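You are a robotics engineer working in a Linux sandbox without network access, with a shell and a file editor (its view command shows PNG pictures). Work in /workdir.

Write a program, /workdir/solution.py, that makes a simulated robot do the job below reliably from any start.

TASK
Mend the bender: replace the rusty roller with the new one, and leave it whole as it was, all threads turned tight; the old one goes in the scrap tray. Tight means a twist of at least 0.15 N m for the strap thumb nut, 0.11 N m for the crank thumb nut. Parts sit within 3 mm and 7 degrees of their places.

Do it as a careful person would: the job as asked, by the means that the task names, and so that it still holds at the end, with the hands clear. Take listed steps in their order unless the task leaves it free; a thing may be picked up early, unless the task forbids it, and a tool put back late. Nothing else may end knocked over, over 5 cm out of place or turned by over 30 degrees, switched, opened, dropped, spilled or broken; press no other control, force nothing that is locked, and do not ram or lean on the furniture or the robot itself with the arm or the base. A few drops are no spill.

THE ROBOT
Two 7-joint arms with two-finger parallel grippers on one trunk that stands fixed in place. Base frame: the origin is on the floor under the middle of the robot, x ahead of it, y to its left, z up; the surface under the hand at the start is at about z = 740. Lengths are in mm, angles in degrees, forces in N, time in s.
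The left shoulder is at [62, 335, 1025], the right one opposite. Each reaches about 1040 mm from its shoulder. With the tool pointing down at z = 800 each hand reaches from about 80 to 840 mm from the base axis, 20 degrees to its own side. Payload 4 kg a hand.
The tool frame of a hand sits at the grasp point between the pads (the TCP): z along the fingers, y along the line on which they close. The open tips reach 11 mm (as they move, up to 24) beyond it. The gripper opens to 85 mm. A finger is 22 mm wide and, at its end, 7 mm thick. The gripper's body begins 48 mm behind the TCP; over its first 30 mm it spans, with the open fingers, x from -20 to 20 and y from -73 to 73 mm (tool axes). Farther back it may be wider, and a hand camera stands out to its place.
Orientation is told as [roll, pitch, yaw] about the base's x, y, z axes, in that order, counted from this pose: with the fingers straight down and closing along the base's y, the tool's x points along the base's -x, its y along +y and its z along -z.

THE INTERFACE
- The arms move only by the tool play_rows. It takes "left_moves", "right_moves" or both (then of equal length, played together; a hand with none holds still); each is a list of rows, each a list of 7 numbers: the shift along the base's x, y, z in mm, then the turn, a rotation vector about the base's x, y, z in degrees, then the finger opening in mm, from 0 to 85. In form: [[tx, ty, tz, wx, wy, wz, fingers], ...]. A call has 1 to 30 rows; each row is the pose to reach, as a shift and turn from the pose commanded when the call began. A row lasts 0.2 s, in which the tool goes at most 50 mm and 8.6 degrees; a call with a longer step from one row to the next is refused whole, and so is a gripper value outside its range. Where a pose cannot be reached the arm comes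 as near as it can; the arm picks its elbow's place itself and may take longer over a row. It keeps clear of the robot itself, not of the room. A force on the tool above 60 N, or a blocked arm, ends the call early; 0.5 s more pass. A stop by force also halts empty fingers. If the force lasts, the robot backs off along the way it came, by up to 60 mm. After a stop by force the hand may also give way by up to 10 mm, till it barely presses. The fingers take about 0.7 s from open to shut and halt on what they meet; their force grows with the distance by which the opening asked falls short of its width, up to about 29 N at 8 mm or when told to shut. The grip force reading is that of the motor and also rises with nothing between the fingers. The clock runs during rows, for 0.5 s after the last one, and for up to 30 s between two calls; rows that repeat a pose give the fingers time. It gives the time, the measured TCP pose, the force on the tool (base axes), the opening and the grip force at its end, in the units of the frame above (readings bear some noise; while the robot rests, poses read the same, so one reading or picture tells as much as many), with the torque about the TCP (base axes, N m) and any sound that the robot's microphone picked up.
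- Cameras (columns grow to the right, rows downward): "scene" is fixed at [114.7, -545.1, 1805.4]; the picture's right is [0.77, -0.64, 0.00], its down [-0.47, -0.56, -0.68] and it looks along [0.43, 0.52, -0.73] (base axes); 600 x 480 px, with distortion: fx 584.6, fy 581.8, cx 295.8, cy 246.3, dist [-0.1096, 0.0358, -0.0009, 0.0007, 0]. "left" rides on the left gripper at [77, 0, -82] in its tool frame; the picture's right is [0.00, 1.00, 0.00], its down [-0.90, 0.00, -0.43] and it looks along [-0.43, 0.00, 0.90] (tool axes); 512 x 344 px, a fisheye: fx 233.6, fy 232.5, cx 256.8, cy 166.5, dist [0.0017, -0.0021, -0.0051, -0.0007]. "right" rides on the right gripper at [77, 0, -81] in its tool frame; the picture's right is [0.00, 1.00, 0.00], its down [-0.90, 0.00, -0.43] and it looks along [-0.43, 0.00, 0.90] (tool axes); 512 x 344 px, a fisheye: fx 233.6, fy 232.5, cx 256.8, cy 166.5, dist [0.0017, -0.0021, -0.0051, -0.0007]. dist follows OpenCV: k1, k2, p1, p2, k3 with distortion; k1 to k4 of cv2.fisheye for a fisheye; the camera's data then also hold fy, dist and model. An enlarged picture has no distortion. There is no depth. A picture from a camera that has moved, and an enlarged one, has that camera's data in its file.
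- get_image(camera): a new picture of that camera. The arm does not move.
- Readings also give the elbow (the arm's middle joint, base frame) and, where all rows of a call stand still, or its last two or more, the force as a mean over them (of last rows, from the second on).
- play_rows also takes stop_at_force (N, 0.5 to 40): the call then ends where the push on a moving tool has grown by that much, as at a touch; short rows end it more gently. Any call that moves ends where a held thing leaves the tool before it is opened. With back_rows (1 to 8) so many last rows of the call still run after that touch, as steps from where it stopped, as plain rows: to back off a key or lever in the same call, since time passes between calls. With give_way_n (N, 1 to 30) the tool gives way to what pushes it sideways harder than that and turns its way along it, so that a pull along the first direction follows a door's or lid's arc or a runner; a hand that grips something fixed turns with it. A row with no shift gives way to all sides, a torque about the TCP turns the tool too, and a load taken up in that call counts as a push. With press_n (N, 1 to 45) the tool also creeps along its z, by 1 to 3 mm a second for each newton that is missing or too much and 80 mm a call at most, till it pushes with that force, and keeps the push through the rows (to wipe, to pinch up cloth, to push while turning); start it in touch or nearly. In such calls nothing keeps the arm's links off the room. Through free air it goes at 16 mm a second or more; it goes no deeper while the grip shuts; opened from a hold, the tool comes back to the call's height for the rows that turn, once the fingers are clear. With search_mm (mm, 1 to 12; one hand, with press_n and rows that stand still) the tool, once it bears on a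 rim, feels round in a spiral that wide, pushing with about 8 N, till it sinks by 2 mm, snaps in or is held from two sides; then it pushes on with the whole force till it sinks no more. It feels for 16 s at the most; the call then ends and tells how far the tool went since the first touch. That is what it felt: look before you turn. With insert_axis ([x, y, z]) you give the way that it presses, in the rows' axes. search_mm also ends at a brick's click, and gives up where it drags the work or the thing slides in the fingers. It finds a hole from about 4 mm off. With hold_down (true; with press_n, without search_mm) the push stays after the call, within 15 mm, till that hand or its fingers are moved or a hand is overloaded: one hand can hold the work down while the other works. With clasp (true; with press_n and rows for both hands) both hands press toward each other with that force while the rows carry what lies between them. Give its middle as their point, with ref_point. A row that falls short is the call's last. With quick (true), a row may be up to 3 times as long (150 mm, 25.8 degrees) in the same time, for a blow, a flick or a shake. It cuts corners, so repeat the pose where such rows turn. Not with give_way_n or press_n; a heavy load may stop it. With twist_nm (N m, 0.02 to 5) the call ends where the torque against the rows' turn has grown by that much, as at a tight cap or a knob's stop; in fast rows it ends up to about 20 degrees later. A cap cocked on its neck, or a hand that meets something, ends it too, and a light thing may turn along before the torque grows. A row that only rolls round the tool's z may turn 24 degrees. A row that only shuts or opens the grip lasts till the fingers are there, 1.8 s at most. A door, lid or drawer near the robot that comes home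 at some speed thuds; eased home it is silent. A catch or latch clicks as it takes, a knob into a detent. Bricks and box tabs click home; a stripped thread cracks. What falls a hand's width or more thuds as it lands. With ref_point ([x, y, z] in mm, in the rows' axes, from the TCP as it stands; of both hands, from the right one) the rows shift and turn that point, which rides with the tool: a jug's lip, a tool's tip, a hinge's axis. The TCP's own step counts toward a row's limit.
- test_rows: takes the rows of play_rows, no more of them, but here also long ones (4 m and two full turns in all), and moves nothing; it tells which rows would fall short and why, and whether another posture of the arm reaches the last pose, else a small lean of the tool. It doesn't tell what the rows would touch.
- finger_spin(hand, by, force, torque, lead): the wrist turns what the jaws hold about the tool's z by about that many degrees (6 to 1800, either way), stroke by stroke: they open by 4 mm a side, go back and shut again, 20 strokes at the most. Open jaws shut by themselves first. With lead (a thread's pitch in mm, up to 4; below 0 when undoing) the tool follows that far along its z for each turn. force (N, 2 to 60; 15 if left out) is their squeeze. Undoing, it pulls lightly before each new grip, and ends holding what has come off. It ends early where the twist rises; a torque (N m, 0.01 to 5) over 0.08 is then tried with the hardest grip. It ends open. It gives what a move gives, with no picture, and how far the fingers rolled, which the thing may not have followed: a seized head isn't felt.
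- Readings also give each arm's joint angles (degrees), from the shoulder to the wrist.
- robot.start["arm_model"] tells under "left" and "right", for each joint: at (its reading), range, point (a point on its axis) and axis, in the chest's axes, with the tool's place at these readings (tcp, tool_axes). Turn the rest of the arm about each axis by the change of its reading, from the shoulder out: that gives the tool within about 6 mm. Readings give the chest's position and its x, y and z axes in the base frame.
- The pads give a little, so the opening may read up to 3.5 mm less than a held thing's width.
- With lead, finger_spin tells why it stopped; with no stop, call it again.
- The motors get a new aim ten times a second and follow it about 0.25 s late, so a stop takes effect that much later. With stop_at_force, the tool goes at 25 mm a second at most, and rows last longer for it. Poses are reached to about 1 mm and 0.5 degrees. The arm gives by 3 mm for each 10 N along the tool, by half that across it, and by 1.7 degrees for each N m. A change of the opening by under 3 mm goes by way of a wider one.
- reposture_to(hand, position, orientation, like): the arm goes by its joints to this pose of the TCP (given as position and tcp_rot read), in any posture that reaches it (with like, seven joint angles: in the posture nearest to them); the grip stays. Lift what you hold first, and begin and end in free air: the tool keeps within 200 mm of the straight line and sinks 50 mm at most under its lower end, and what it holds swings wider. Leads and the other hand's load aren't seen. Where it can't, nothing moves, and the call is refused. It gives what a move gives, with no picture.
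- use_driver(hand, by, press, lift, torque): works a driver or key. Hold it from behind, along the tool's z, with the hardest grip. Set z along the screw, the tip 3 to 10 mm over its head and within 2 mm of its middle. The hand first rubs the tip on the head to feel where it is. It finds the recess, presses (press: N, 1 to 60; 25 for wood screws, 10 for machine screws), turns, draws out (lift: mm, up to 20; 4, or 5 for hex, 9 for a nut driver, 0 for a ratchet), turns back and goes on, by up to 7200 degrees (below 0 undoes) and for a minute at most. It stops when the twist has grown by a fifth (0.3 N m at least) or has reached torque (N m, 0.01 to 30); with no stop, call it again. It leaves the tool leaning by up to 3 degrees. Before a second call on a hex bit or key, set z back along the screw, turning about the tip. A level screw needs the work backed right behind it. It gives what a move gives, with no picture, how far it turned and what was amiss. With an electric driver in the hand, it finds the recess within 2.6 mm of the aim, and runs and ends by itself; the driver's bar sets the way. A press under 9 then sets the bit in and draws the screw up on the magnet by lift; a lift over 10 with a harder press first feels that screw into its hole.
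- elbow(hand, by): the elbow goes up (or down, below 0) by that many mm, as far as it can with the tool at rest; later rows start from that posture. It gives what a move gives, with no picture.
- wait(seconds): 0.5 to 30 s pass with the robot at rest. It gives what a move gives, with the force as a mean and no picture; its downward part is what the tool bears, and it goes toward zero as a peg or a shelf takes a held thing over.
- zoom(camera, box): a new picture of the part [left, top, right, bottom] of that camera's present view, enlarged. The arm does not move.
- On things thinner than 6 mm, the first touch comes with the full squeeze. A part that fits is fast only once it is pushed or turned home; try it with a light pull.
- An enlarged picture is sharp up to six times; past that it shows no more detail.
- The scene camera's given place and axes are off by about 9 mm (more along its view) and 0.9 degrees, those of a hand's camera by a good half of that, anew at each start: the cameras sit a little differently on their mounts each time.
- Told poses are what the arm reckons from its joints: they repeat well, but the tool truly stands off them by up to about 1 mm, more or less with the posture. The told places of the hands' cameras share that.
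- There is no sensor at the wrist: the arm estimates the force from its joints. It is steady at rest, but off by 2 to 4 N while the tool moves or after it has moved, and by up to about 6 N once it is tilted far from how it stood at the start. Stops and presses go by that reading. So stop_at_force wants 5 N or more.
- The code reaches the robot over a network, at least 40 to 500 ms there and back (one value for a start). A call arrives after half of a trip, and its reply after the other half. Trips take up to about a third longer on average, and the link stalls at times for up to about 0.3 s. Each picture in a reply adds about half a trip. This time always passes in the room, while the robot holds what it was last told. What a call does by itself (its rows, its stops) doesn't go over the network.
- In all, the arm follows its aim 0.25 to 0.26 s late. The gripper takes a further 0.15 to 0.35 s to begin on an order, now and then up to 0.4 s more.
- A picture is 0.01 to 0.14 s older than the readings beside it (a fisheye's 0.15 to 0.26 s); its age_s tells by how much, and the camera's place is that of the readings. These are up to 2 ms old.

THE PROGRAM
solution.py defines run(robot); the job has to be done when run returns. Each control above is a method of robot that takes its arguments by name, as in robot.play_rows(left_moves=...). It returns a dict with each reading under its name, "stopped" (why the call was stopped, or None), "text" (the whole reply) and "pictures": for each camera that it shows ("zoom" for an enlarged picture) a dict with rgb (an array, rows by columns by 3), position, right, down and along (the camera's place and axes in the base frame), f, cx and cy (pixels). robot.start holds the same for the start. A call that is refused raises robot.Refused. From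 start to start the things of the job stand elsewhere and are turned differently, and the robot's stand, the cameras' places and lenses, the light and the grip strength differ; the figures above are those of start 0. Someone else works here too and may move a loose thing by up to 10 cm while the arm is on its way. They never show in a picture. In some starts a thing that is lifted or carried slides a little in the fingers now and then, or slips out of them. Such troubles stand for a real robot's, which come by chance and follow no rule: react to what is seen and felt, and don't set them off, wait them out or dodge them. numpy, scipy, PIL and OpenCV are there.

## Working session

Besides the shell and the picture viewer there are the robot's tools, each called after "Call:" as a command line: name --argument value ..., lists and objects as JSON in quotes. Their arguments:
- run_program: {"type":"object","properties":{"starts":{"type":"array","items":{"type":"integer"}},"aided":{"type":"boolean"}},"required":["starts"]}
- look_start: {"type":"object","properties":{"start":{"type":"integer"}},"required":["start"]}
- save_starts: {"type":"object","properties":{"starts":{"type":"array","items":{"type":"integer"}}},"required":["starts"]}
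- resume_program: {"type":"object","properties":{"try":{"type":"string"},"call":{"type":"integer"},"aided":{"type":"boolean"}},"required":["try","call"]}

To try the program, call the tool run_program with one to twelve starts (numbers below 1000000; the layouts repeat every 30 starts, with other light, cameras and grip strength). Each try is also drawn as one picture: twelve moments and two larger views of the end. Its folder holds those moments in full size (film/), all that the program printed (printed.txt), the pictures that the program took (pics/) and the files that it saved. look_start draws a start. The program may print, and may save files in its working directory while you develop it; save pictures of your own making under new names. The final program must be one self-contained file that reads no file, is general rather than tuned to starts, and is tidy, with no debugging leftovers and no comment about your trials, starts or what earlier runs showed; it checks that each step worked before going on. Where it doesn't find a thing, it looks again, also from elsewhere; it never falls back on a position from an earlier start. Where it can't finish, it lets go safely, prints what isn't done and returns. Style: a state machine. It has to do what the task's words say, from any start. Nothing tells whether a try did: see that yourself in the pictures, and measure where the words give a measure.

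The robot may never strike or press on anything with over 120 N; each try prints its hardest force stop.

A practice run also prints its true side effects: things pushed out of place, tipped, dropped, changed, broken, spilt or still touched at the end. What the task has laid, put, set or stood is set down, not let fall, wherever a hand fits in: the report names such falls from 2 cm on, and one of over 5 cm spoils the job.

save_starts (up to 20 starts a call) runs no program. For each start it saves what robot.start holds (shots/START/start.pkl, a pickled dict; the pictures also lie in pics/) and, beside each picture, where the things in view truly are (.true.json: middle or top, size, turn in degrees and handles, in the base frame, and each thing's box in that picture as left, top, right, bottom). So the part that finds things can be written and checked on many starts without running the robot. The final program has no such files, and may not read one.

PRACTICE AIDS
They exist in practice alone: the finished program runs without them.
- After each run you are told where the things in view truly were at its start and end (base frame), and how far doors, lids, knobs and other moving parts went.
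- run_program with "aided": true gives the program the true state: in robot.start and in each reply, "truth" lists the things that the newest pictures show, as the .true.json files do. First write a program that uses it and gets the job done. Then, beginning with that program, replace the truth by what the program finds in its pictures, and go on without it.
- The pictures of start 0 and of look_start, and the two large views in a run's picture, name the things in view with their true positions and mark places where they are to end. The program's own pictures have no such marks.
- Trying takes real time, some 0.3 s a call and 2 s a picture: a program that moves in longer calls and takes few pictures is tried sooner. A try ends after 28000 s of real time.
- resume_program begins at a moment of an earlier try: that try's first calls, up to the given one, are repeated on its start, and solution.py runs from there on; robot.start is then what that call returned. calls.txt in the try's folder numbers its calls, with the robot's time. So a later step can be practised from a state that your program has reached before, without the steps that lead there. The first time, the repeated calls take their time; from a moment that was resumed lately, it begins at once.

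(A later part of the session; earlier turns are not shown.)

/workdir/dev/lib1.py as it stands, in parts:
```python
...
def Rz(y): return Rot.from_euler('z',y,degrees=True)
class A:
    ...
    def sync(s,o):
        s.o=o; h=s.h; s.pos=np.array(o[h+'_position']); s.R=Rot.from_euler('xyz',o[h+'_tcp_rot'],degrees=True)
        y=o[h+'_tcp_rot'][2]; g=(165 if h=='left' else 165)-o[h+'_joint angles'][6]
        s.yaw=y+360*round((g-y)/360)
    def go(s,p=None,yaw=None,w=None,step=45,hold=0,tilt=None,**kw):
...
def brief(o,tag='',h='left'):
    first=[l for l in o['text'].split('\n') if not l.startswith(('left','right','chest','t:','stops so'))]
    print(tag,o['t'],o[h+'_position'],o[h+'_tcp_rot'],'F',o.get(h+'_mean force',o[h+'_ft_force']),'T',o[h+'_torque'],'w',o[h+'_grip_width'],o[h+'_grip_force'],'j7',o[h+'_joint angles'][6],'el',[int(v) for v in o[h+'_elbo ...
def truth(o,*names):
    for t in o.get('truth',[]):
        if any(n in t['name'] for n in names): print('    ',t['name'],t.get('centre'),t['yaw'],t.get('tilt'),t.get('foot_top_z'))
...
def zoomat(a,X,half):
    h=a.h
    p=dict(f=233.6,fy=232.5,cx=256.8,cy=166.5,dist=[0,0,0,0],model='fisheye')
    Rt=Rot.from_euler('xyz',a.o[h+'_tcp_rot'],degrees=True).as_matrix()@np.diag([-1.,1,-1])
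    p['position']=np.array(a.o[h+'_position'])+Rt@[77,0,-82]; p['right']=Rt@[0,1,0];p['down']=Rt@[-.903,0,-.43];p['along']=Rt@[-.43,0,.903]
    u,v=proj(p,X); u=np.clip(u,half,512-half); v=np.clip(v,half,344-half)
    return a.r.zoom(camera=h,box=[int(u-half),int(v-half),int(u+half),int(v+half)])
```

```bash
cd /workdir; d=$(ls -d runs/* | tail -1); cat $d/printed.txt
```

```text
 5.2 [456.2, 294.3, 1048.0] [-0.2, 0.1, 150.2] F [0.3, -1.1, -1.1] T [0.21, 0.04, -0.08] w 85.1 0.1 j7 49.7 el [162, 194, 1410] 
 6.6 [546.0, 270.1, 899.5] [-0.2, -0.2, 150.1] F [-0.6, -0.2, -0.3] T [-0.13, -0.2, -0.15] w 29.6 0.1 j7 56.7 el [283, 141, 1327] 
   err [-0.2 -0.5 -0.1] [-0.17  0.1  -0.2 ]
   err [0.4 0.9 0.1] [0.19 0.12 0.3 ]
   err [-0.5 -0.7  0. ] [ 0.11 -0.41 -0.2 ]
   err [-0.3  0.4 -0.2] [-0.26  0.15 -0.2 ]
   err [ 0.9  0.1 -0.2] [0.14 0.04 0.3 ]
 13.0 [546.5, 270.9, 779.0] [0.1, 0.1, 149.7] F [-0.2, -1.4, -0.8] T [0.14, -0.02, -0.08] w 29.6 0.0 j7 64.9 el [335, 131, 1275] 
[37.1, 52.9, 51.4, 98.3, -50.1, 54.7, 64.9]
 14.3 [546.4, 270.8, 771.5] [0.1, 0.1, 150.2] F [-0.3, -2.2, 0.1] T [0.19, -0.21, -0.06] w 0.0 35.6 j7 64.9 el [337, 132, 1271] 
touch 16.4 [546.0, 270.6, 763.9] [0.1, 0.1, 150.2] F [-0.8, -0.9, 0.8] T [0.09, 0.06, 0.1] w 0.0 34.9 j7 65.2 el [340, 132, 1267] ["stopped in row 7 (left hand): the force on the tool changed by as much as was asked; the commanded pose now lies on the row's line, as far along as the tool got"]
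wait 17.5 [546.3, 270.4, 763.9] [0.1, 0.1, 150.2] F [-0.28, -1.19, 0.31] T [0.08, -0.03, 0.04] w 0.0 35.4 j7 65.2 el [340, 132, 1267] 
 18.8 [545.8, 269.5, 771.5] [-0.3, -0.1, 150.2] F [-0.7, -0.4, -0.7] T [-0.18, -0.28, -0.04] w 24.7 0.1 j7 64.1 el [336, 129, 1271] 
touch 20.8 [545.6, 269.6, 763.7] [-0.3, -0.1, 150.2] F [-0.9, -0.7, 0.7] T [0.01, 0.05, 0.04] w 24.7 0.1 j7 64.5 el [340, 130, 1268] ["stopped in row 7 (left hand): the force on the tool changed by as much as was asked; the commanded pose now lies on the row's line, as far along as the tool got"]
wait 22.0 [545.5, 269.6, 763.7] [-0.3, -0.1, 150.2] F [-0.75, -0.76, 0.29] T [0.02, 0.06, 0.03] w 24.7 0.1 j7 64.5 el [339, 130, 1267] 
 23.3 [546.3, 270.6, 772.2] [0.2, 0.1, 150.2] F [0.2, -1.0, -1.2] T [-0.11, 0.02, 0.08] w 50.2 0.1 j7 64.3 el [338, 133, 1273] 
touch 25.7 [546.5, 270.9, 760.6] [0.1, 0.0, 150.2] F [-0.7, -0.5, 0.7] T [0.02, -0.06, 0.0] w 50.2 0.5 j7 64.8 el [342, 134, 1267] ["stopped in row 9 (left hand): the force on the tool changed by as much as was asked; the commanded pose now lies on the row's line, as far along as the tool got"]
wait 26.8 [546.5, 270.8, 760.7] [0.1, 0.0, 150.2] F [-0.62, -0.14, 0.24] T [0.07, -0.02, 0.01] w 50.2 0.1 j7 64.8 el [342, 134, 1267] 
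 28.1 [545.7, 269.4, 771.4] [0.1, 0.1, 150.2] F [-1.0, -1.3, -0.9] T [0.24, -0.06, -0.12] w 84.7 0.1 j7 63.9 el [336, 135, 1273] 
touch 31.6 [546.1, 269.7, 750.9] [0.0, 0.0, 150.2] F [-1.3, -1.1, 1.3] T [-0.25, -0.21, 0.13] w 85.1 0.5 j7 64.9 el [347, 136, 1263] ["stopped in row 14 (left hand): the force on the tool changed by as much as was asked; the commanded pose now lies on the row's line, as far along as the tool got"]
wait 32.7 [546.1, 269.7, 750.9] [0.1, 0.0, 150.2] F [-1.22, -1.25, 1.15] T [-0.14, -0.2, 0.05] w 85.1 0.4 j7 64.9 el [347, 136, 1263] 
 34.2 [546.0, 269.7, 899.9] [0.1, 0.0, 149.7] F [-0.3, -0.8, -1.6] T [-0.03, -0.04, -0.22] w 45.2 0.1 j7 55.7 el [283, 150, 1334] 
 35.8 [546.1, 109.4, 899.3] [0.0, -0.1, 149.7] F [-1.9, -0.9, 0.1] T [-0.04, -0.4, -0.14] w 45.2 0.1 j7 36.5 el [249, 82, 1307] 
   err [-0.5  0.2  0.2] [ 0.04 -0.14  0.3 ]
   err [-0.2 -0.2  0.5] [ 0.04 -0.14 -0.2 ]
   err [ 0.7  0.3 -0.6] [-0.21  0.24  0.1 ]
   err [-0.2  0.4  0.5] [0.27 0.07 0.1 ]
   err [ 0.4 -0.8 -0.7] [-0.21  0.24  0.1 ]
 41.8 [545.9, 109.6, 864.1] [0.1, -0.1, 150.2] F [-0.8, -1.8, -0.7] T [0.22, -0.01, -0.2] w 45.2 0.0 j7 37.4 el [259, 76, 1296] 
t: 41.8
left_position: [545.9, 109.6, 864.1]
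left_tcp_rot: [0.1, -0.1, 150.2]
left_ft_force: [-0.8, -1.8, -0.7]
left_torque: [0.22, -0.01, -0.2]
left_grip_width: 45.2
left_grip_force: 0.0
left_joint angles: [53.3, 49.2, 54.5, 84.5, -41.7, 68.1, 37.4]
left_elbow: [259.0, 76.9, 1296.2]
right_position: [399.8, -299.9, 1080.3]
right_tcp_rot: [0.1, 0.0, 30.0]
right_ft_force: [1.2, 0.8, -0.4]
right_torque: [-0.11, 0.19, 0.14]
right_grip_width: 85.1
right_grip_force: 0.1
right_joint angles: [-57.2, 25.4, -89.9, 94.1, 25.4, 86.2, 175.4]
right_elbow: [144.9, -483.2, 1407.9]
left joints allow a turn about the tool's z of: [210.0, -230.0]
chest position: [-0.1, 0.1, 1025.0]
chest axes: [[1.0, 0.0, 0.0], [0.0, 1.0, 0.0], [0.0, 0.0, 1.0]]
 43.5 [546.1, 109.8, 864.4] [0.0, -0.1, 150.3] F [-0.68, -1.4, -0.69] T [0.32, -0.16, -0.19] w 28.9 43.7 j7 37.3 el [259, 75, 1295] 
     bender crank [516.0, 110.0, 844.0] 180.0 1 [823.0, 864.0]
     crank thumb nut [546.0, 110.0, 846.0] -90.0 0 [838.0, 853.0]
 115.9 [546.2, 109.9, 868.3] [0.1, -0.7, -29.4] F [0.03, -1.22, -0.7] T [0.29, -0.13, -0.15] w 42.9 0.0 j7 -141.8 el [254, 72, 1295] ['fingers rolled: -720.0', 'strokes: 6']
[54.5, 49.3, 56.6, 85.2, -43.1, 68.3, -141.8]
     bender crank [516.0, 109.0, 843.0] -178.0 2 [822.0, 865.0]
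     crank thumb nut [546.0, 110.0, 848.0] -97.0 0 [841.0, 856.0]
Traceback (most recent call last):
  File "solution.py", line 79, in run
    if o['left_grip_force']>5: break
       ~^^^^^^^^^^^^^^^^^^^
KeyError: 'left_grip_force'
```

```bash
cd /workdir; cat >> dev/lib1.py <<'E'
def rows(a,R,**kw):
    o=a.r.play_rows(**{a.h+'_moves':[[float(v) for v in r] for r in R]},**kw); a.o=o; return o
def roll(a,ang,dz=0,step=24,**kw):
    n=int(np.ceil(abs(ang)/step))
    o=rows(a,[[0,0,dz*k/n,0,0,ang*k/n,a.w] for k in range(1,n+1)],**kw)
    a.yaw+=ang; a.R=Rz(ang)*a.R; a.pos=a.pos+[0,0,dz]
    if o['stopped']: a.sync(o)
    return o
E
cat dev/lib1.py > solution.py; cat >> solution.py <<'E'
def run(robot):
    a=A(robot); r=A(robot,'right')
    T={t['name']:t for t in robot.start['truth']}
    c=np.array(T['rusty roller']['centre'])
    o=r.go([380,-300,1080])
    az=np.degrees(np.arctan2(c[1]-335,c[0]-62))
    o=robot.reposture_to(hand='left',position=[c[0],c[1],950],orientation=[0,0,180+az],like=[-az,40,0,80,0,60,0]); brief(o); print(o['left_joint angles']); a.sync(o)
    y0=a.yaw
    o=a.go([c[0],c[1],900],y0,42); brief(o)
    o=roll(a,-130); brief(o);print(o['left_joint angles'])
    o=a.go([c[0],c[1],865],hold=1); brief(o)
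    for i in range(9):
        o=a.go(w=0); brief(o,'shut')
        o=roll(a,260,dz=1.1*(i%2)); brief(o,'turn');print(o['left_joint angles'])
        f0=o['left_ft_force'][2]
        o=a.go(a.pos+[0,0,2.5]); brief(o,'pull')
        f1=o['left_ft_force'][2]
        o=robot.get_image(camera='left');truth(o,'crank')
        if f1>-4: break
        o=a.go(a.pos+[0,0,-2.5+1.1*(1-i%2)]); brief(o,'back')
        o=a.go(w=38); brief(o,'open')
        o=roll(a,-260); brief(o,'return')
    o=a.go(a.pos+[0,0,30]); brief(o,'lift')
    o=zoomat(a,[c[0],c[1],860],45);truth(o,'crank')
E
```

```text
(no output)
```

Call:
run_program --starts '[1]' --aided true

```text
start 1: the program ran to its end; ended at 24 s after 11 calls; force stops 0; side effects: fb top is still touched; picture: runs/008_start1/film.png
truly, at the start (base frame, mm): guide roller middle [514.0, 140.0, 780.0], turned -90.0 degrees; guide roller middle [514.0, 80.0, 780.0], turned -90.0 degrees; new roller middle [417.0, 27.0, 766.0], turned 1.0 degrees; top strap middle [546.0, 110.0, 798.0], turned -90.0 degrees; bender crank middle [516.0, 110.0, 843.0], turned 180.0 degrees; strap thumb nut middle [546.0, 168.0, 809.0], turned -90.0 degrees; strap thumb nut middle [546.0, 52.0, 809.0], turned -90.0 degrees; crank thumb nut middle [546.0, 110.0, 846.0], turned -90.0 degrees; rusty roller middle [546.0, 110.0, 798.0], turned -90.0 degrees; tray top [598.0, -91.0, 744.0], turned -71.0 degrees; scrap tray middle [598.0, -91.0, 755.0], turned -71.0 degrees; ukulele neck block middle [688.0, -290.0, 766.0], turned -90.0 degrees
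truly, at the end (base frame, mm): guide roller middle [514.0, 140.0, 780.0], turned -90.0 degrees; guide roller middle [514.0, 80.0, 780.0], turned -90.0 degrees; new roller middle [417.0, 27.0, 766.0], turned 1.0 degrees; top strap middle [546.0, 110.0, 798.0], turned -90.0 degrees; bender crank middle [516.0, 109.0, 843.0], turned -177.0 degrees; strap thumb nut middle [546.0, 168.0, 809.0], turned -90.0 degrees; strap thumb nut middle [546.0, 52.0, 809.0], turned -90.0 degrees; crank thumb nut middle [546.0, 110.0, 847.0], turned 172.0 degrees; rusty roller middle [546.0, 110.0, 798.0], turned -90.0 degrees; tray top [598.0, -91.0, 744.0], turned -71.0 degrees; scrap tray middle [598.0, -91.0, 755.0], turned -71.0 degrees; leaflet middle [859.0, 183.0, 873.0], turned -84.0 degrees; ukulele neck block middle [688.0, -290.0, 766.0], turned -90.0 degrees
 10.8 [546.5, 110.1, 950.2] [0.0, 0.0, 154.9] F [-0.9, -1.0, 0.1] T [-0.08, -0.2, -0.13] w 85.1 0.1 j7 1.1 el [281, 236, 1370] 
[24.3, 34.8, 0.2, 75.9, -0.2, 69.4, 1.1]
 12.4 [545.6, 110.3, 899.8] [0.0, -0.2, 154.9] F [-0.1, -1.7, -0.2] T [0.12, -0.16, -0.05] w 42.6 0.1 j7 1.0 el [296, 228, 1358] 
 14.9 [545.8, 109.8, 900.3] [-0.4, 0.0, 24.7] F [0.5, -1.0, -0.4] T [-0.03, -0.02, -0.12] w 42.6 0.0 j7 93.7 el [401, 386, 1264] 
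[-7.8, 56.1, -69.1, 79.6, 52.2, 78.7, 93.7]
 16.0 [545.1, 109.6, 865.0] [0.0, 0.1, 24.9] F [-0.2, -0.9, -0.2] T [0.03, -0.13, -0.1] w 42.6 0.2 j7 92.1 el [411, 384, 1250] 
shut 17.4 [545.0, 109.6, 865.0] [0.0, 0.1, 24.8] F [-0.2, -0.53, 0.08] T [0.01, -0.14, -0.11] w 28.1 43.9 j7 92.1 el [410, 384, 1250] 
turn 21.6 [545.6, 110.9, 865.9] [0.3, 0.1, -74.7] F [0.0, 1.7, 2.3] T [0.02, -0.03, -0.03] w 28.1 43.4 j7 -92.1 el [251, 45, 1270] 
[57.6, 53.6, 65.2, 85.1, -49.6, 73.1, -92.1]
pull 22.4 [545.6, 110.9, 865.9] [0.3, 0.1, -74.9] F [0.8, 1.7, -1.5] T [-0.08, -0.04, 0.04] w 28.1 43.3 j7 -92.0 el [251, 45, 1270] 
     bender crank [516.0, 109.0, 843.0] -177.0 2 [821.0, 865.0]
     crank thumb nut [546.0, 110.0, 847.0] 171.0 0 [839.0, 854.0]
lift 23.4 [545.8, 110.7, 866.3] [-0.4, 1.1, -75.0] F [15.8, -5.0, -43.0] T [0.1, -0.41, 0.2] w 28.1 43.8 j7 -93.0 el [253, 46, 1268] 
     bender crank [516.0, 109.0, 843.0] -177.0 2 [821.0, 865.0]
     crank thumb nut [546.0, 110.0, 847.0] 171.0 0 [839.0, 854.0]
```

```bash
cd /workdir; d=$(ls -d runs/* | tail -1); cat $d/printed.txt
```

```text
 10.8 [546.5, 110.1, 950.2] [0.0, 0.0, 154.9] F [-0.9, -1.0, 0.1] T [-0.08, -0.2, -0.13] w 85.1 0.1 j7 1.1 el [281, 236, 1370] 
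[24.3, 34.8, 0.2, 75.9, -0.2, 69.4, 1.1]
 12.4 [545.6, 110.3, 899.8] [0.0, -0.2, 154.9] F [-0.1, -1.7, -0.2] T [0.12, -0.16, -0.05] w 42.6 0.1 j7 1.0 el [296, 228, 1358] 
 14.9 [545.8, 109.8, 900.3] [-0.4, 0.0, 24.7] F [0.5, -1.0, -0.4] T [-0.03, -0.02, -0.12] w 42.6 0.0 j7 93.7 el [401, 386, 1264] 
[-7.8, 56.1, -69.1, 79.6, 52.2, 78.7, 93.7]
 16.0 [545.1, 109.6, 865.0] [0.0, 0.1, 24.9] F [-0.2, -0.9, -0.2] T [0.03, -0.13, -0.1] w 42.6 0.2 j7 92.1 el [411, 384, 1250] 
shut 17.4 [545.0, 109.6, 865.0] [0.0, 0.1, 24.8] F [-0.2, -0.53, 0.08] T [0.01, -0.14, -0.11] w 28.1 43.9 j7 92.1 el [410, 384, 1250] 
turn 21.6 [545.6, 110.9, 865.9] [0.3, 0.1, -74.7] F [0.0, 1.7, 2.3] T [0.02, -0.03, -0.03] w 28.1 43.4 j7 -92.1 el [251, 45, 1270] 
[57.6, 53.6, 65.2, 85.1, -49.6, 73.1, -92.1]
pull 22.4 [545.6, 110.9, 865.9] [0.3, 0.1, -74.9] F [0.8, 1.7, -1.5] T [-0.08, -0.04, 0.04] w 28.1 43.3 j7 -92.0 el [251, 45, 1270] 
     bender crank [516.0, 109.0, 843.0] -177.0 2 [821.0, 865.0]
     crank thumb nut [546.0, 110.0, 847.0] 171.0 0 [839.0, 854.0]
lift 23.4 [545.8, 110.7, 866.3] [-0.4, 1.1, -75.0] F [15.8, -5.0, -43.0] T [0.1, -0.41, 0.2] w 28.1 43.8 j7 -93.0 el [253, 46, 1268] 
     bender crank [516.0, 109.0, 843.0] -177.0 2 [821.0, 865.0]
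     crank thumb nut [546.0, 110.0, 847.0] 171.0 0 [839.0, 854.0]
```

```bash
cd /workdir; cat >> dev/lib1.py <<'E'
def unscrew(a,robot,name,w,span=260,log=True,maxs=12):
    for i in range(maxs):
        o=a.go(w=0)
        if log: brief(o,'shut')
        o=roll(a,span,dz=1.5*span/360); brief(o,'turn')
        z0=o['left_position'][2]
        o=a.go(a.pos+[0,0,3.5]); brief(o,'pull')
        z1=o['left_position'][2]
        if log: o=robot.get_image(camera='left');truth(o,name)
        if z1-z0>2: return True
        n=int(np.ceil(span/24))
        o=rows(a,[[0,0,-3.5,0,0,0,0],[0,0,-3.5,0,0,0,w]]+[[0,0,-3.5,0,0,-span*k/n,w] for k in range(1,n+1)]); a.w=w
        a.yaw-=span; a.R=Rz(-span)*a.R; a.pos=a.pos+[0,0,-3.5]
        if log: brief(o,'return')
E
cat dev/lib1.py > solution.py; cat >> solution.py <<'E'
def run(robot):
    a=A(robot); r=A(robot,'right')
    T={t['name']:t for t in robot.start['truth']}
    c=np.array(T['rusty roller']['centre'])
    o=r.go([380,-300,1080])
    az=np.degrees(np.arctan2(c[1]-335,c[0]-62))
    o=robot.reposture_to(hand='left',position=[c[0],c[1],950],orientation=[0,0,180+az],like=[-az,40,0,80,0,60,0]); brief(o); print(o['left_joint angles']); a.sync(o)
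    y0=a.yaw
    o=a.go([c[0],c[1],900],y0,42); brief(o)
    o=roll(a,-110); brief(o);print(o['left_joint angles'])
    o=a.go([c[0],c[1],865],hold=1); brief(o)
    if unscrew(a,robot,'crank',38):
        o=a.go(a.pos+[0,0,30],step=5,stop_at_force=10); brief(o,'lift')
    o=zoomat(a,[c[0],c[1],860],45);truth(o,'crank')
E
```

```text
(no output)
```

Call:
run_program --starts '[1,9]' --aided true

```text
start 1: the program ran to its end; ended at 118 s after 51 calls; force stops 0; side effects: fb top is still touched; picture: runs/009_start1/film.png
truly, at the start (base frame, mm): guide roller middle [514.0, 140.0, 780.0], turned -90.0 degrees; guide roller middle [514.0, 80.0, 780.0], turned -90.0 degrees; new roller middle [417.0, 27.0, 766.0], turned 1.0 degrees; top strap middle [546.0, 110.0, 798.0], turned -90.0 degrees; bender crank middle [516.0, 110.0, 843.0], turned 180.0 degrees; strap thumb nut middle [546.0, 168.0, 809.0], turned -90.0 degrees; strap thumb nut middle [546.0, 52.0, 809.0], turned -90.0 degrees; crank thumb nut middle [546.0, 110.0, 846.0], turned -90.0 degrees; rusty roller middle [546.0, 110.0, 798.0], turned -90.0 degrees; tray top [598.0, -91.0, 744.0], turned -71.0 degrees; scrap tray middle [598.0, -91.0, 755.0], turned -71.0 degrees; ukulele neck block middle [688.0, -290.0, 766.0], turned -90.0 degrees
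truly, at the end (base frame, mm): guide roller middle [514.0, 140.0, 780.0], turned -90.0 degrees; guide roller middle [514.0, 80.0, 780.0], turned -90.0 degrees; new roller middle [417.0, 27.0, 766.0], turned 1.0 degrees; top strap middle [546.0, 110.0, 798.0], turned -90.0 degrees; bender crank middle [516.0, 109.0, 843.0], turned -177.0 degrees; strap thumb nut middle [546.0, 168.0, 809.0], turned -90.0 degrees; strap thumb nut middle [546.0, 52.0, 809.0], turned -90.0 degrees; crank thumb nut middle [546.0, 110.0, 888.0], turned 91.0 degrees; rusty roller middle [546.0, 110.0, 798.0], turned -90.0 degrees; tray top [598.0, -91.0, 744.0], turned -71.0 degrees; scrap tray middle [598.0, -91.0, 755.0], turned -71.0 degrees; leaflet middle [859.0, 183.0, 873.0], turned -84.0 degrees; ukulele neck block middle [688.0, -290.0, 766.0], turned -90.0 degrees
-2.9, -8.5] T [0.08, -0.27, 0.01] w 29.6 44.0 j7 -112.0 el [251, 45, 1269] 
     bender crank [516.0, 109.0, 843.0] -177.0 3 [820.0, 865.0]
     crank thumb nut [546.0, 110.0, 851.0] 30.0 0 [844.0, 859.0]
return 86.5 [545.9, 110.5, 872.0] [-0.1, 0.0, 44.8] F [-2.1, -0.7, 0.2] T [0.01, -0.29, -0.12] w 38.4 0.1 j7 74.5 el [400, 377, 1266] 
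shut 87.7 [546.2, 110.4, 871.9] [-0.1, 0.0, 44.9] F [-0.87, -1.31, 0.34] T [0.03, -0.42, -0.06] w 28.9 43.2 j7 74.4 el [401, 377, 1267] 
turn 91.8 [546.1, 109.8, 872.9] [0.0, -0.3, -54.7] F [1.6, -0.8, -2.1] T [-0.18, -0.04, -0.16] w 28.9 44.2 j7 -112.1 el [249, 47, 1271] 
pull 92.7 [546.1, 109.7, 872.9] [0.1, -0.2, -54.8] F [3.8, -1.8, -7.4] T [-0.18, -0.06, -0.08] w 28.9 44.2 j7 -112.2 el [250, 46, 1270] 
     bender crank [516.0, 109.0, 843.0] -177.0 3 [820.0, 865.0]
     crank thumb nut [546.0, 110.0, 852.0] -71.0 0 [845.0, 860.0]
return 97.8 [545.4, 109.9, 872.6] [-0.2, -0.1, 44.7] F [-0.6, -0.8, 0.1] T [0.09, -0.16, 0.08] w 38.4 0.1 j7 74.0 el [402, 378, 1266] 
shut 99.1 [545.8, 109.9, 872.5] [0.3, 0.1, 44.9] F [-0.29, -0.96, -0.16] T [-0.05, -0.24, -0.03] w 28.5 44.2 j7 74.4 el [403, 376, 1263] 
turn 103.2 [545.8, 110.1, 873.7] [0.1, -0.2, -54.8] F [-1.1, -0.6, -1.2] T [0.2, -0.15, -0.07] w 28.1 44.3 j7 -108.9 el [249, 29, 1250] 
pull 104.0 [545.8, 110.1, 873.7] [0.1, -0.1, -54.9] F [0.7, -1.6, -10.5] T [0.22, -0.07, -0.04] w 28.1 44.0 j7 -108.9 el [249, 29, 1251] 
     bender crank [516.0, 109.0, 843.0] -177.0 3 [820.0, 865.0]
     crank thumb nut [546.0, 110.0, 853.0] -169.0 0 [846.0, 861.0]
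return 109.2 [546.1, 110.5, 873.9] [0.0, 0.0, 44.9] F [-0.8, -1.3, 0.2] T [0.15, -0.11, 0.2] w 38.0 0.0 j7 71.9 el [411, 387, 1249] 
shut 110.5 [545.7, 109.9, 873.4] [-0.1, 0.0, 45.0] F [-0.59, -1.37, 0.54] T [0.1, -0.18, -0.07] w 29.6 44.2 j7 71.7 el [411, 386, 1250] 
turn 114.7 [545.7, 110.0, 874.6] [0.3, -0.1, -55.1] F [-0.8, -1.2, -0.3] T [0.13, -0.25, 0.02] w 29.3 43.9 j7 -109.0 el [248, 29, 1251] 
pull 115.6 [545.9, 110.5, 878.2] [0.3, -0.1, -55.1] F [-0.5, -1.4, -0.4] T [0.23, -0.08, -0.13] w 29.3 43.8 j7 -109.2 el [247, 29, 1253] 
     bender crank [516.0, 109.0, 843.0] -177.0 3 [820.0, 865.0]
     crank thumb nut [546.0, 110.0, 858.0] 91.0 0 [850.0, 865.0]
lift 117.7 [545.6, 110.6, 908.7] [0.3, -0.1, -55.1] F [-0.9, -1.1, -0.7] T [0.05, -0.29, 0.13] w 29.3 44.5 j7 -110.8 el [242, 38, 1268] 
     bender crank [516.0, 109.0, 843.0] -177.0 3 [820.0, 865.0]
     crank thumb nut [546.0, 110.0, 888.0] 91.0 0 [880.0, 896.0]

start 9: the program ran to its end; ended at 110 s after 51 calls; force stops 0; side effects: fb top is still touched; picture: runs/009_start9/film.png
truly, at the start (base frame, mm): guide roller middle [414.0, 190.0, 780.0], turned -90.0 degrees; guide roller middle [414.0, 130.0, 780.0], turned -90.0 degrees; new roller middle [302.0, 299.0, 766.0], turned 144.0 degrees; top strap middle [446.0, 160.0, 798.0], turned -90.0 degrees; bender crank middle [416.0, 160.0, 843.0], turned 180.0 degrees; strap thumb nut middle [446.0, 218.0, 809.0], turned -90.0 degrees; strap thumb nut middle [446.0, 102.0, 809.0], turned -90.0 degrees; crank thumb nut middle [446.0, 160.0, 846.0], turned -90.0 degrees; rusty roller middle [446.0, 160.0, 798.0], turned -90.0 degrees; tray top [480.0, -50.0, 744.0], turned -83.0 degrees; scrap tray middle [480.0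, -50.0, 755.0], turned -83.0 degrees; leaflet middle [719.0, 269.0, 873.0], turned -94.0 degrees
truly, at the end (base frame, mm): guide roller middle [414.0, 190.0, 780.0], turned -90.0 degrees; guide roller middle [414.0, 130.0, 780.0], turned -90.0 degrees; new roller middle [302.0, 299.0, 766.0], turned 144.0 degrees; top strap middle [446.0, 160.0, 798.0], turned -90.0 degrees; bender crank middle [416.0, 159.0, 843.0], turned -177.0 degrees; strap thumb nut middle [446.0, 218.0, 809.0], turned -90.0 degrees; strap thumb nut middle [446.0, 102.0, 809.0], turned -90.0 degrees; crank thumb nut middle [446.0, 160.0, 888.0], turned 93.0 degrees; rusty roller middle [446.0, 160.0, 798.0], turned -90.0 degrees; tray top [480.0, -50.0, 744.0], turned -83.0 degrees; scrap tray middle [480.0, -50.0, 755.0], turned -83.0 degrees; leaflet middle [719.0, 269.0, 873.0], turned -94.0 degrees; ukulele neck block middle [588.0, -240.0, 766.0], turned -90.0 degrees; bridge plate middle [668.0, -240.0, 751.0], turned -90.0 degrees; bridge plate rest middle [668.0, -240.0, 744.0], turned -90.0 degrees
.1 [445.6, 160.3, 870.9] [0.1, 0.1, -54.5] F [1.0, -0.3, -10.6] T [0.1, 0.02, 0.12] w 29.6 42.9 j7 -95.5 el [183, 12, 1272] 
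     bender crank [416.0, 159.0, 843.0] -177.0 2 [821.0, 865.0]
     crank thumb nut [446.0, 160.0, 851.0] 29.0 0 [844.0, 859.0]
return 80.0 [446.4, 160.6, 871.3] [0.0, 0.1, 45.5] F [1.5, 0.6, -0.5] T [-0.08, 0.3, 0.15] w 38.3 0.1 j7 62.1 el [363, 442, 1295] 
shut 81.4 [445.7, 160.2, 871.5] [0.1, -0.1, 45.4] F [0.38, -1.32, 0.28] T [0.14, 0.21, 0.12] w 28.7 42.5 j7 61.9 el [363, 440, 1296] 
turn 85.2 [445.6, 160.3, 872.1] [0.1, -0.1, -54.4] F [-1.4, 0.4, -0.1] T [0.23, 0.01, 0.07] w 27.5 43.0 j7 -95.5 el [182, 12, 1274] 
pull 86.0 [445.6, 160.3, 872.1] [0.1, -0.1, -54.5] F [0.0, -0.5, -8.0] T [0.13, -0.12, 0.12] w 27.5 42.8 j7 -95.4 el [182, 14, 1274] 
     bender crank [416.0, 159.0, 843.0] -177.0 2 [821.0, 865.0]
     crank thumb nut [446.0, 160.0, 852.0] -76.0 0 [845.0, 860.0]
return 90.7 [446.6, 160.7, 872.7] [-0.2, 0.1, 45.3] F [0.7, 0.0, 0.3] T [0.08, 0.16, 0.15] w 37.7 0.0 j7 62.2 el [362, 443, 1295] 
shut 92.1 [446.0, 159.9, 872.3] [-0.1, 0.1, 45.4] F [1.16, -0.35, 0.2] T [0.09, 0.21, 0.09] w 29.3 43.1 j7 62.0 el [363, 442, 1295] 
turn 96.1 [446.1, 160.1, 873.4] [0.1, -0.1, -54.5] F [-1.6, -0.2, 0.5] T [0.1, -0.01, -0.05] w 28.1 43.2 j7 -95.7 el [182, 13, 1275] 
pull 96.9 [446.1, 160.1, 873.4] [0.1, -0.1, -54.5] F [-0.2, -1.0, -8.3] T [0.09, -0.08, -0.01] w 28.1 42.8 j7 -95.8 el [181, 15, 1276] 
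     bender crank [416.0, 159.0, 843.0] -177.0 2 [821.0, 865.0]
     crank thumb nut [446.0, 160.0, 853.0] -168.0 0 [846.0, 861.0]
return 101.8 [445.9, 160.2, 873.6] [-0.2, 0.2, 45.3] F [0.0, -1.4, 1.7] T [0.2, 0.05, 0.1] w 37.7 0.1 j7 61.9 el [363, 443, 1294] 
shut 103.2 [446.1, 160.3, 873.3] [-0.2, 0.2, 45.4] F [0.16, -0.72, 1.33] T [0.04, 0.1, 0.07] w 29.3 42.7 j7 61.9 el [363, 443, 1294] 
turn 107.0 [445.6, 159.7, 874.5] [0.3, 0.1, -54.6] F [0.8, 0.5, 0.6] T [0.2, 0.22, 0.07] w 29.3 42.5 j7 -97.0 el [180, 19, 1283] 
pull 107.8 [445.5, 159.7, 877.7] [0.3, 0.1, -54.8] F [-0.3, -0.8, -1.2] T [0.15, 0.07, 0.1] w 29.3 42.9 j7 -97.1 el [178, 20, 1284] 
     bender crank [416.0, 159.0, 843.0] -177.0 2 [821.0, 865.0]
     crank thumb nut [446.0, 159.0, 858.0] 93.0 0 [850.0, 865.0]
lift 109.7 [445.6, 160.5, 907.8] [0.3, 0.1, -54.8] F [0.3, 0.3, 0.6] T [-0.06, 0.12, -0.03] w 29.3 42.8 j7 -99.3 el [169, 30, 1300] 
     bender crank [416.0, 159.0, 843.0] -177.0 2 [821.0, 865.0]
     crank thumb nut [446.0, 160.0, 888.0] 93.0 0 [881.0, 896.0]
```

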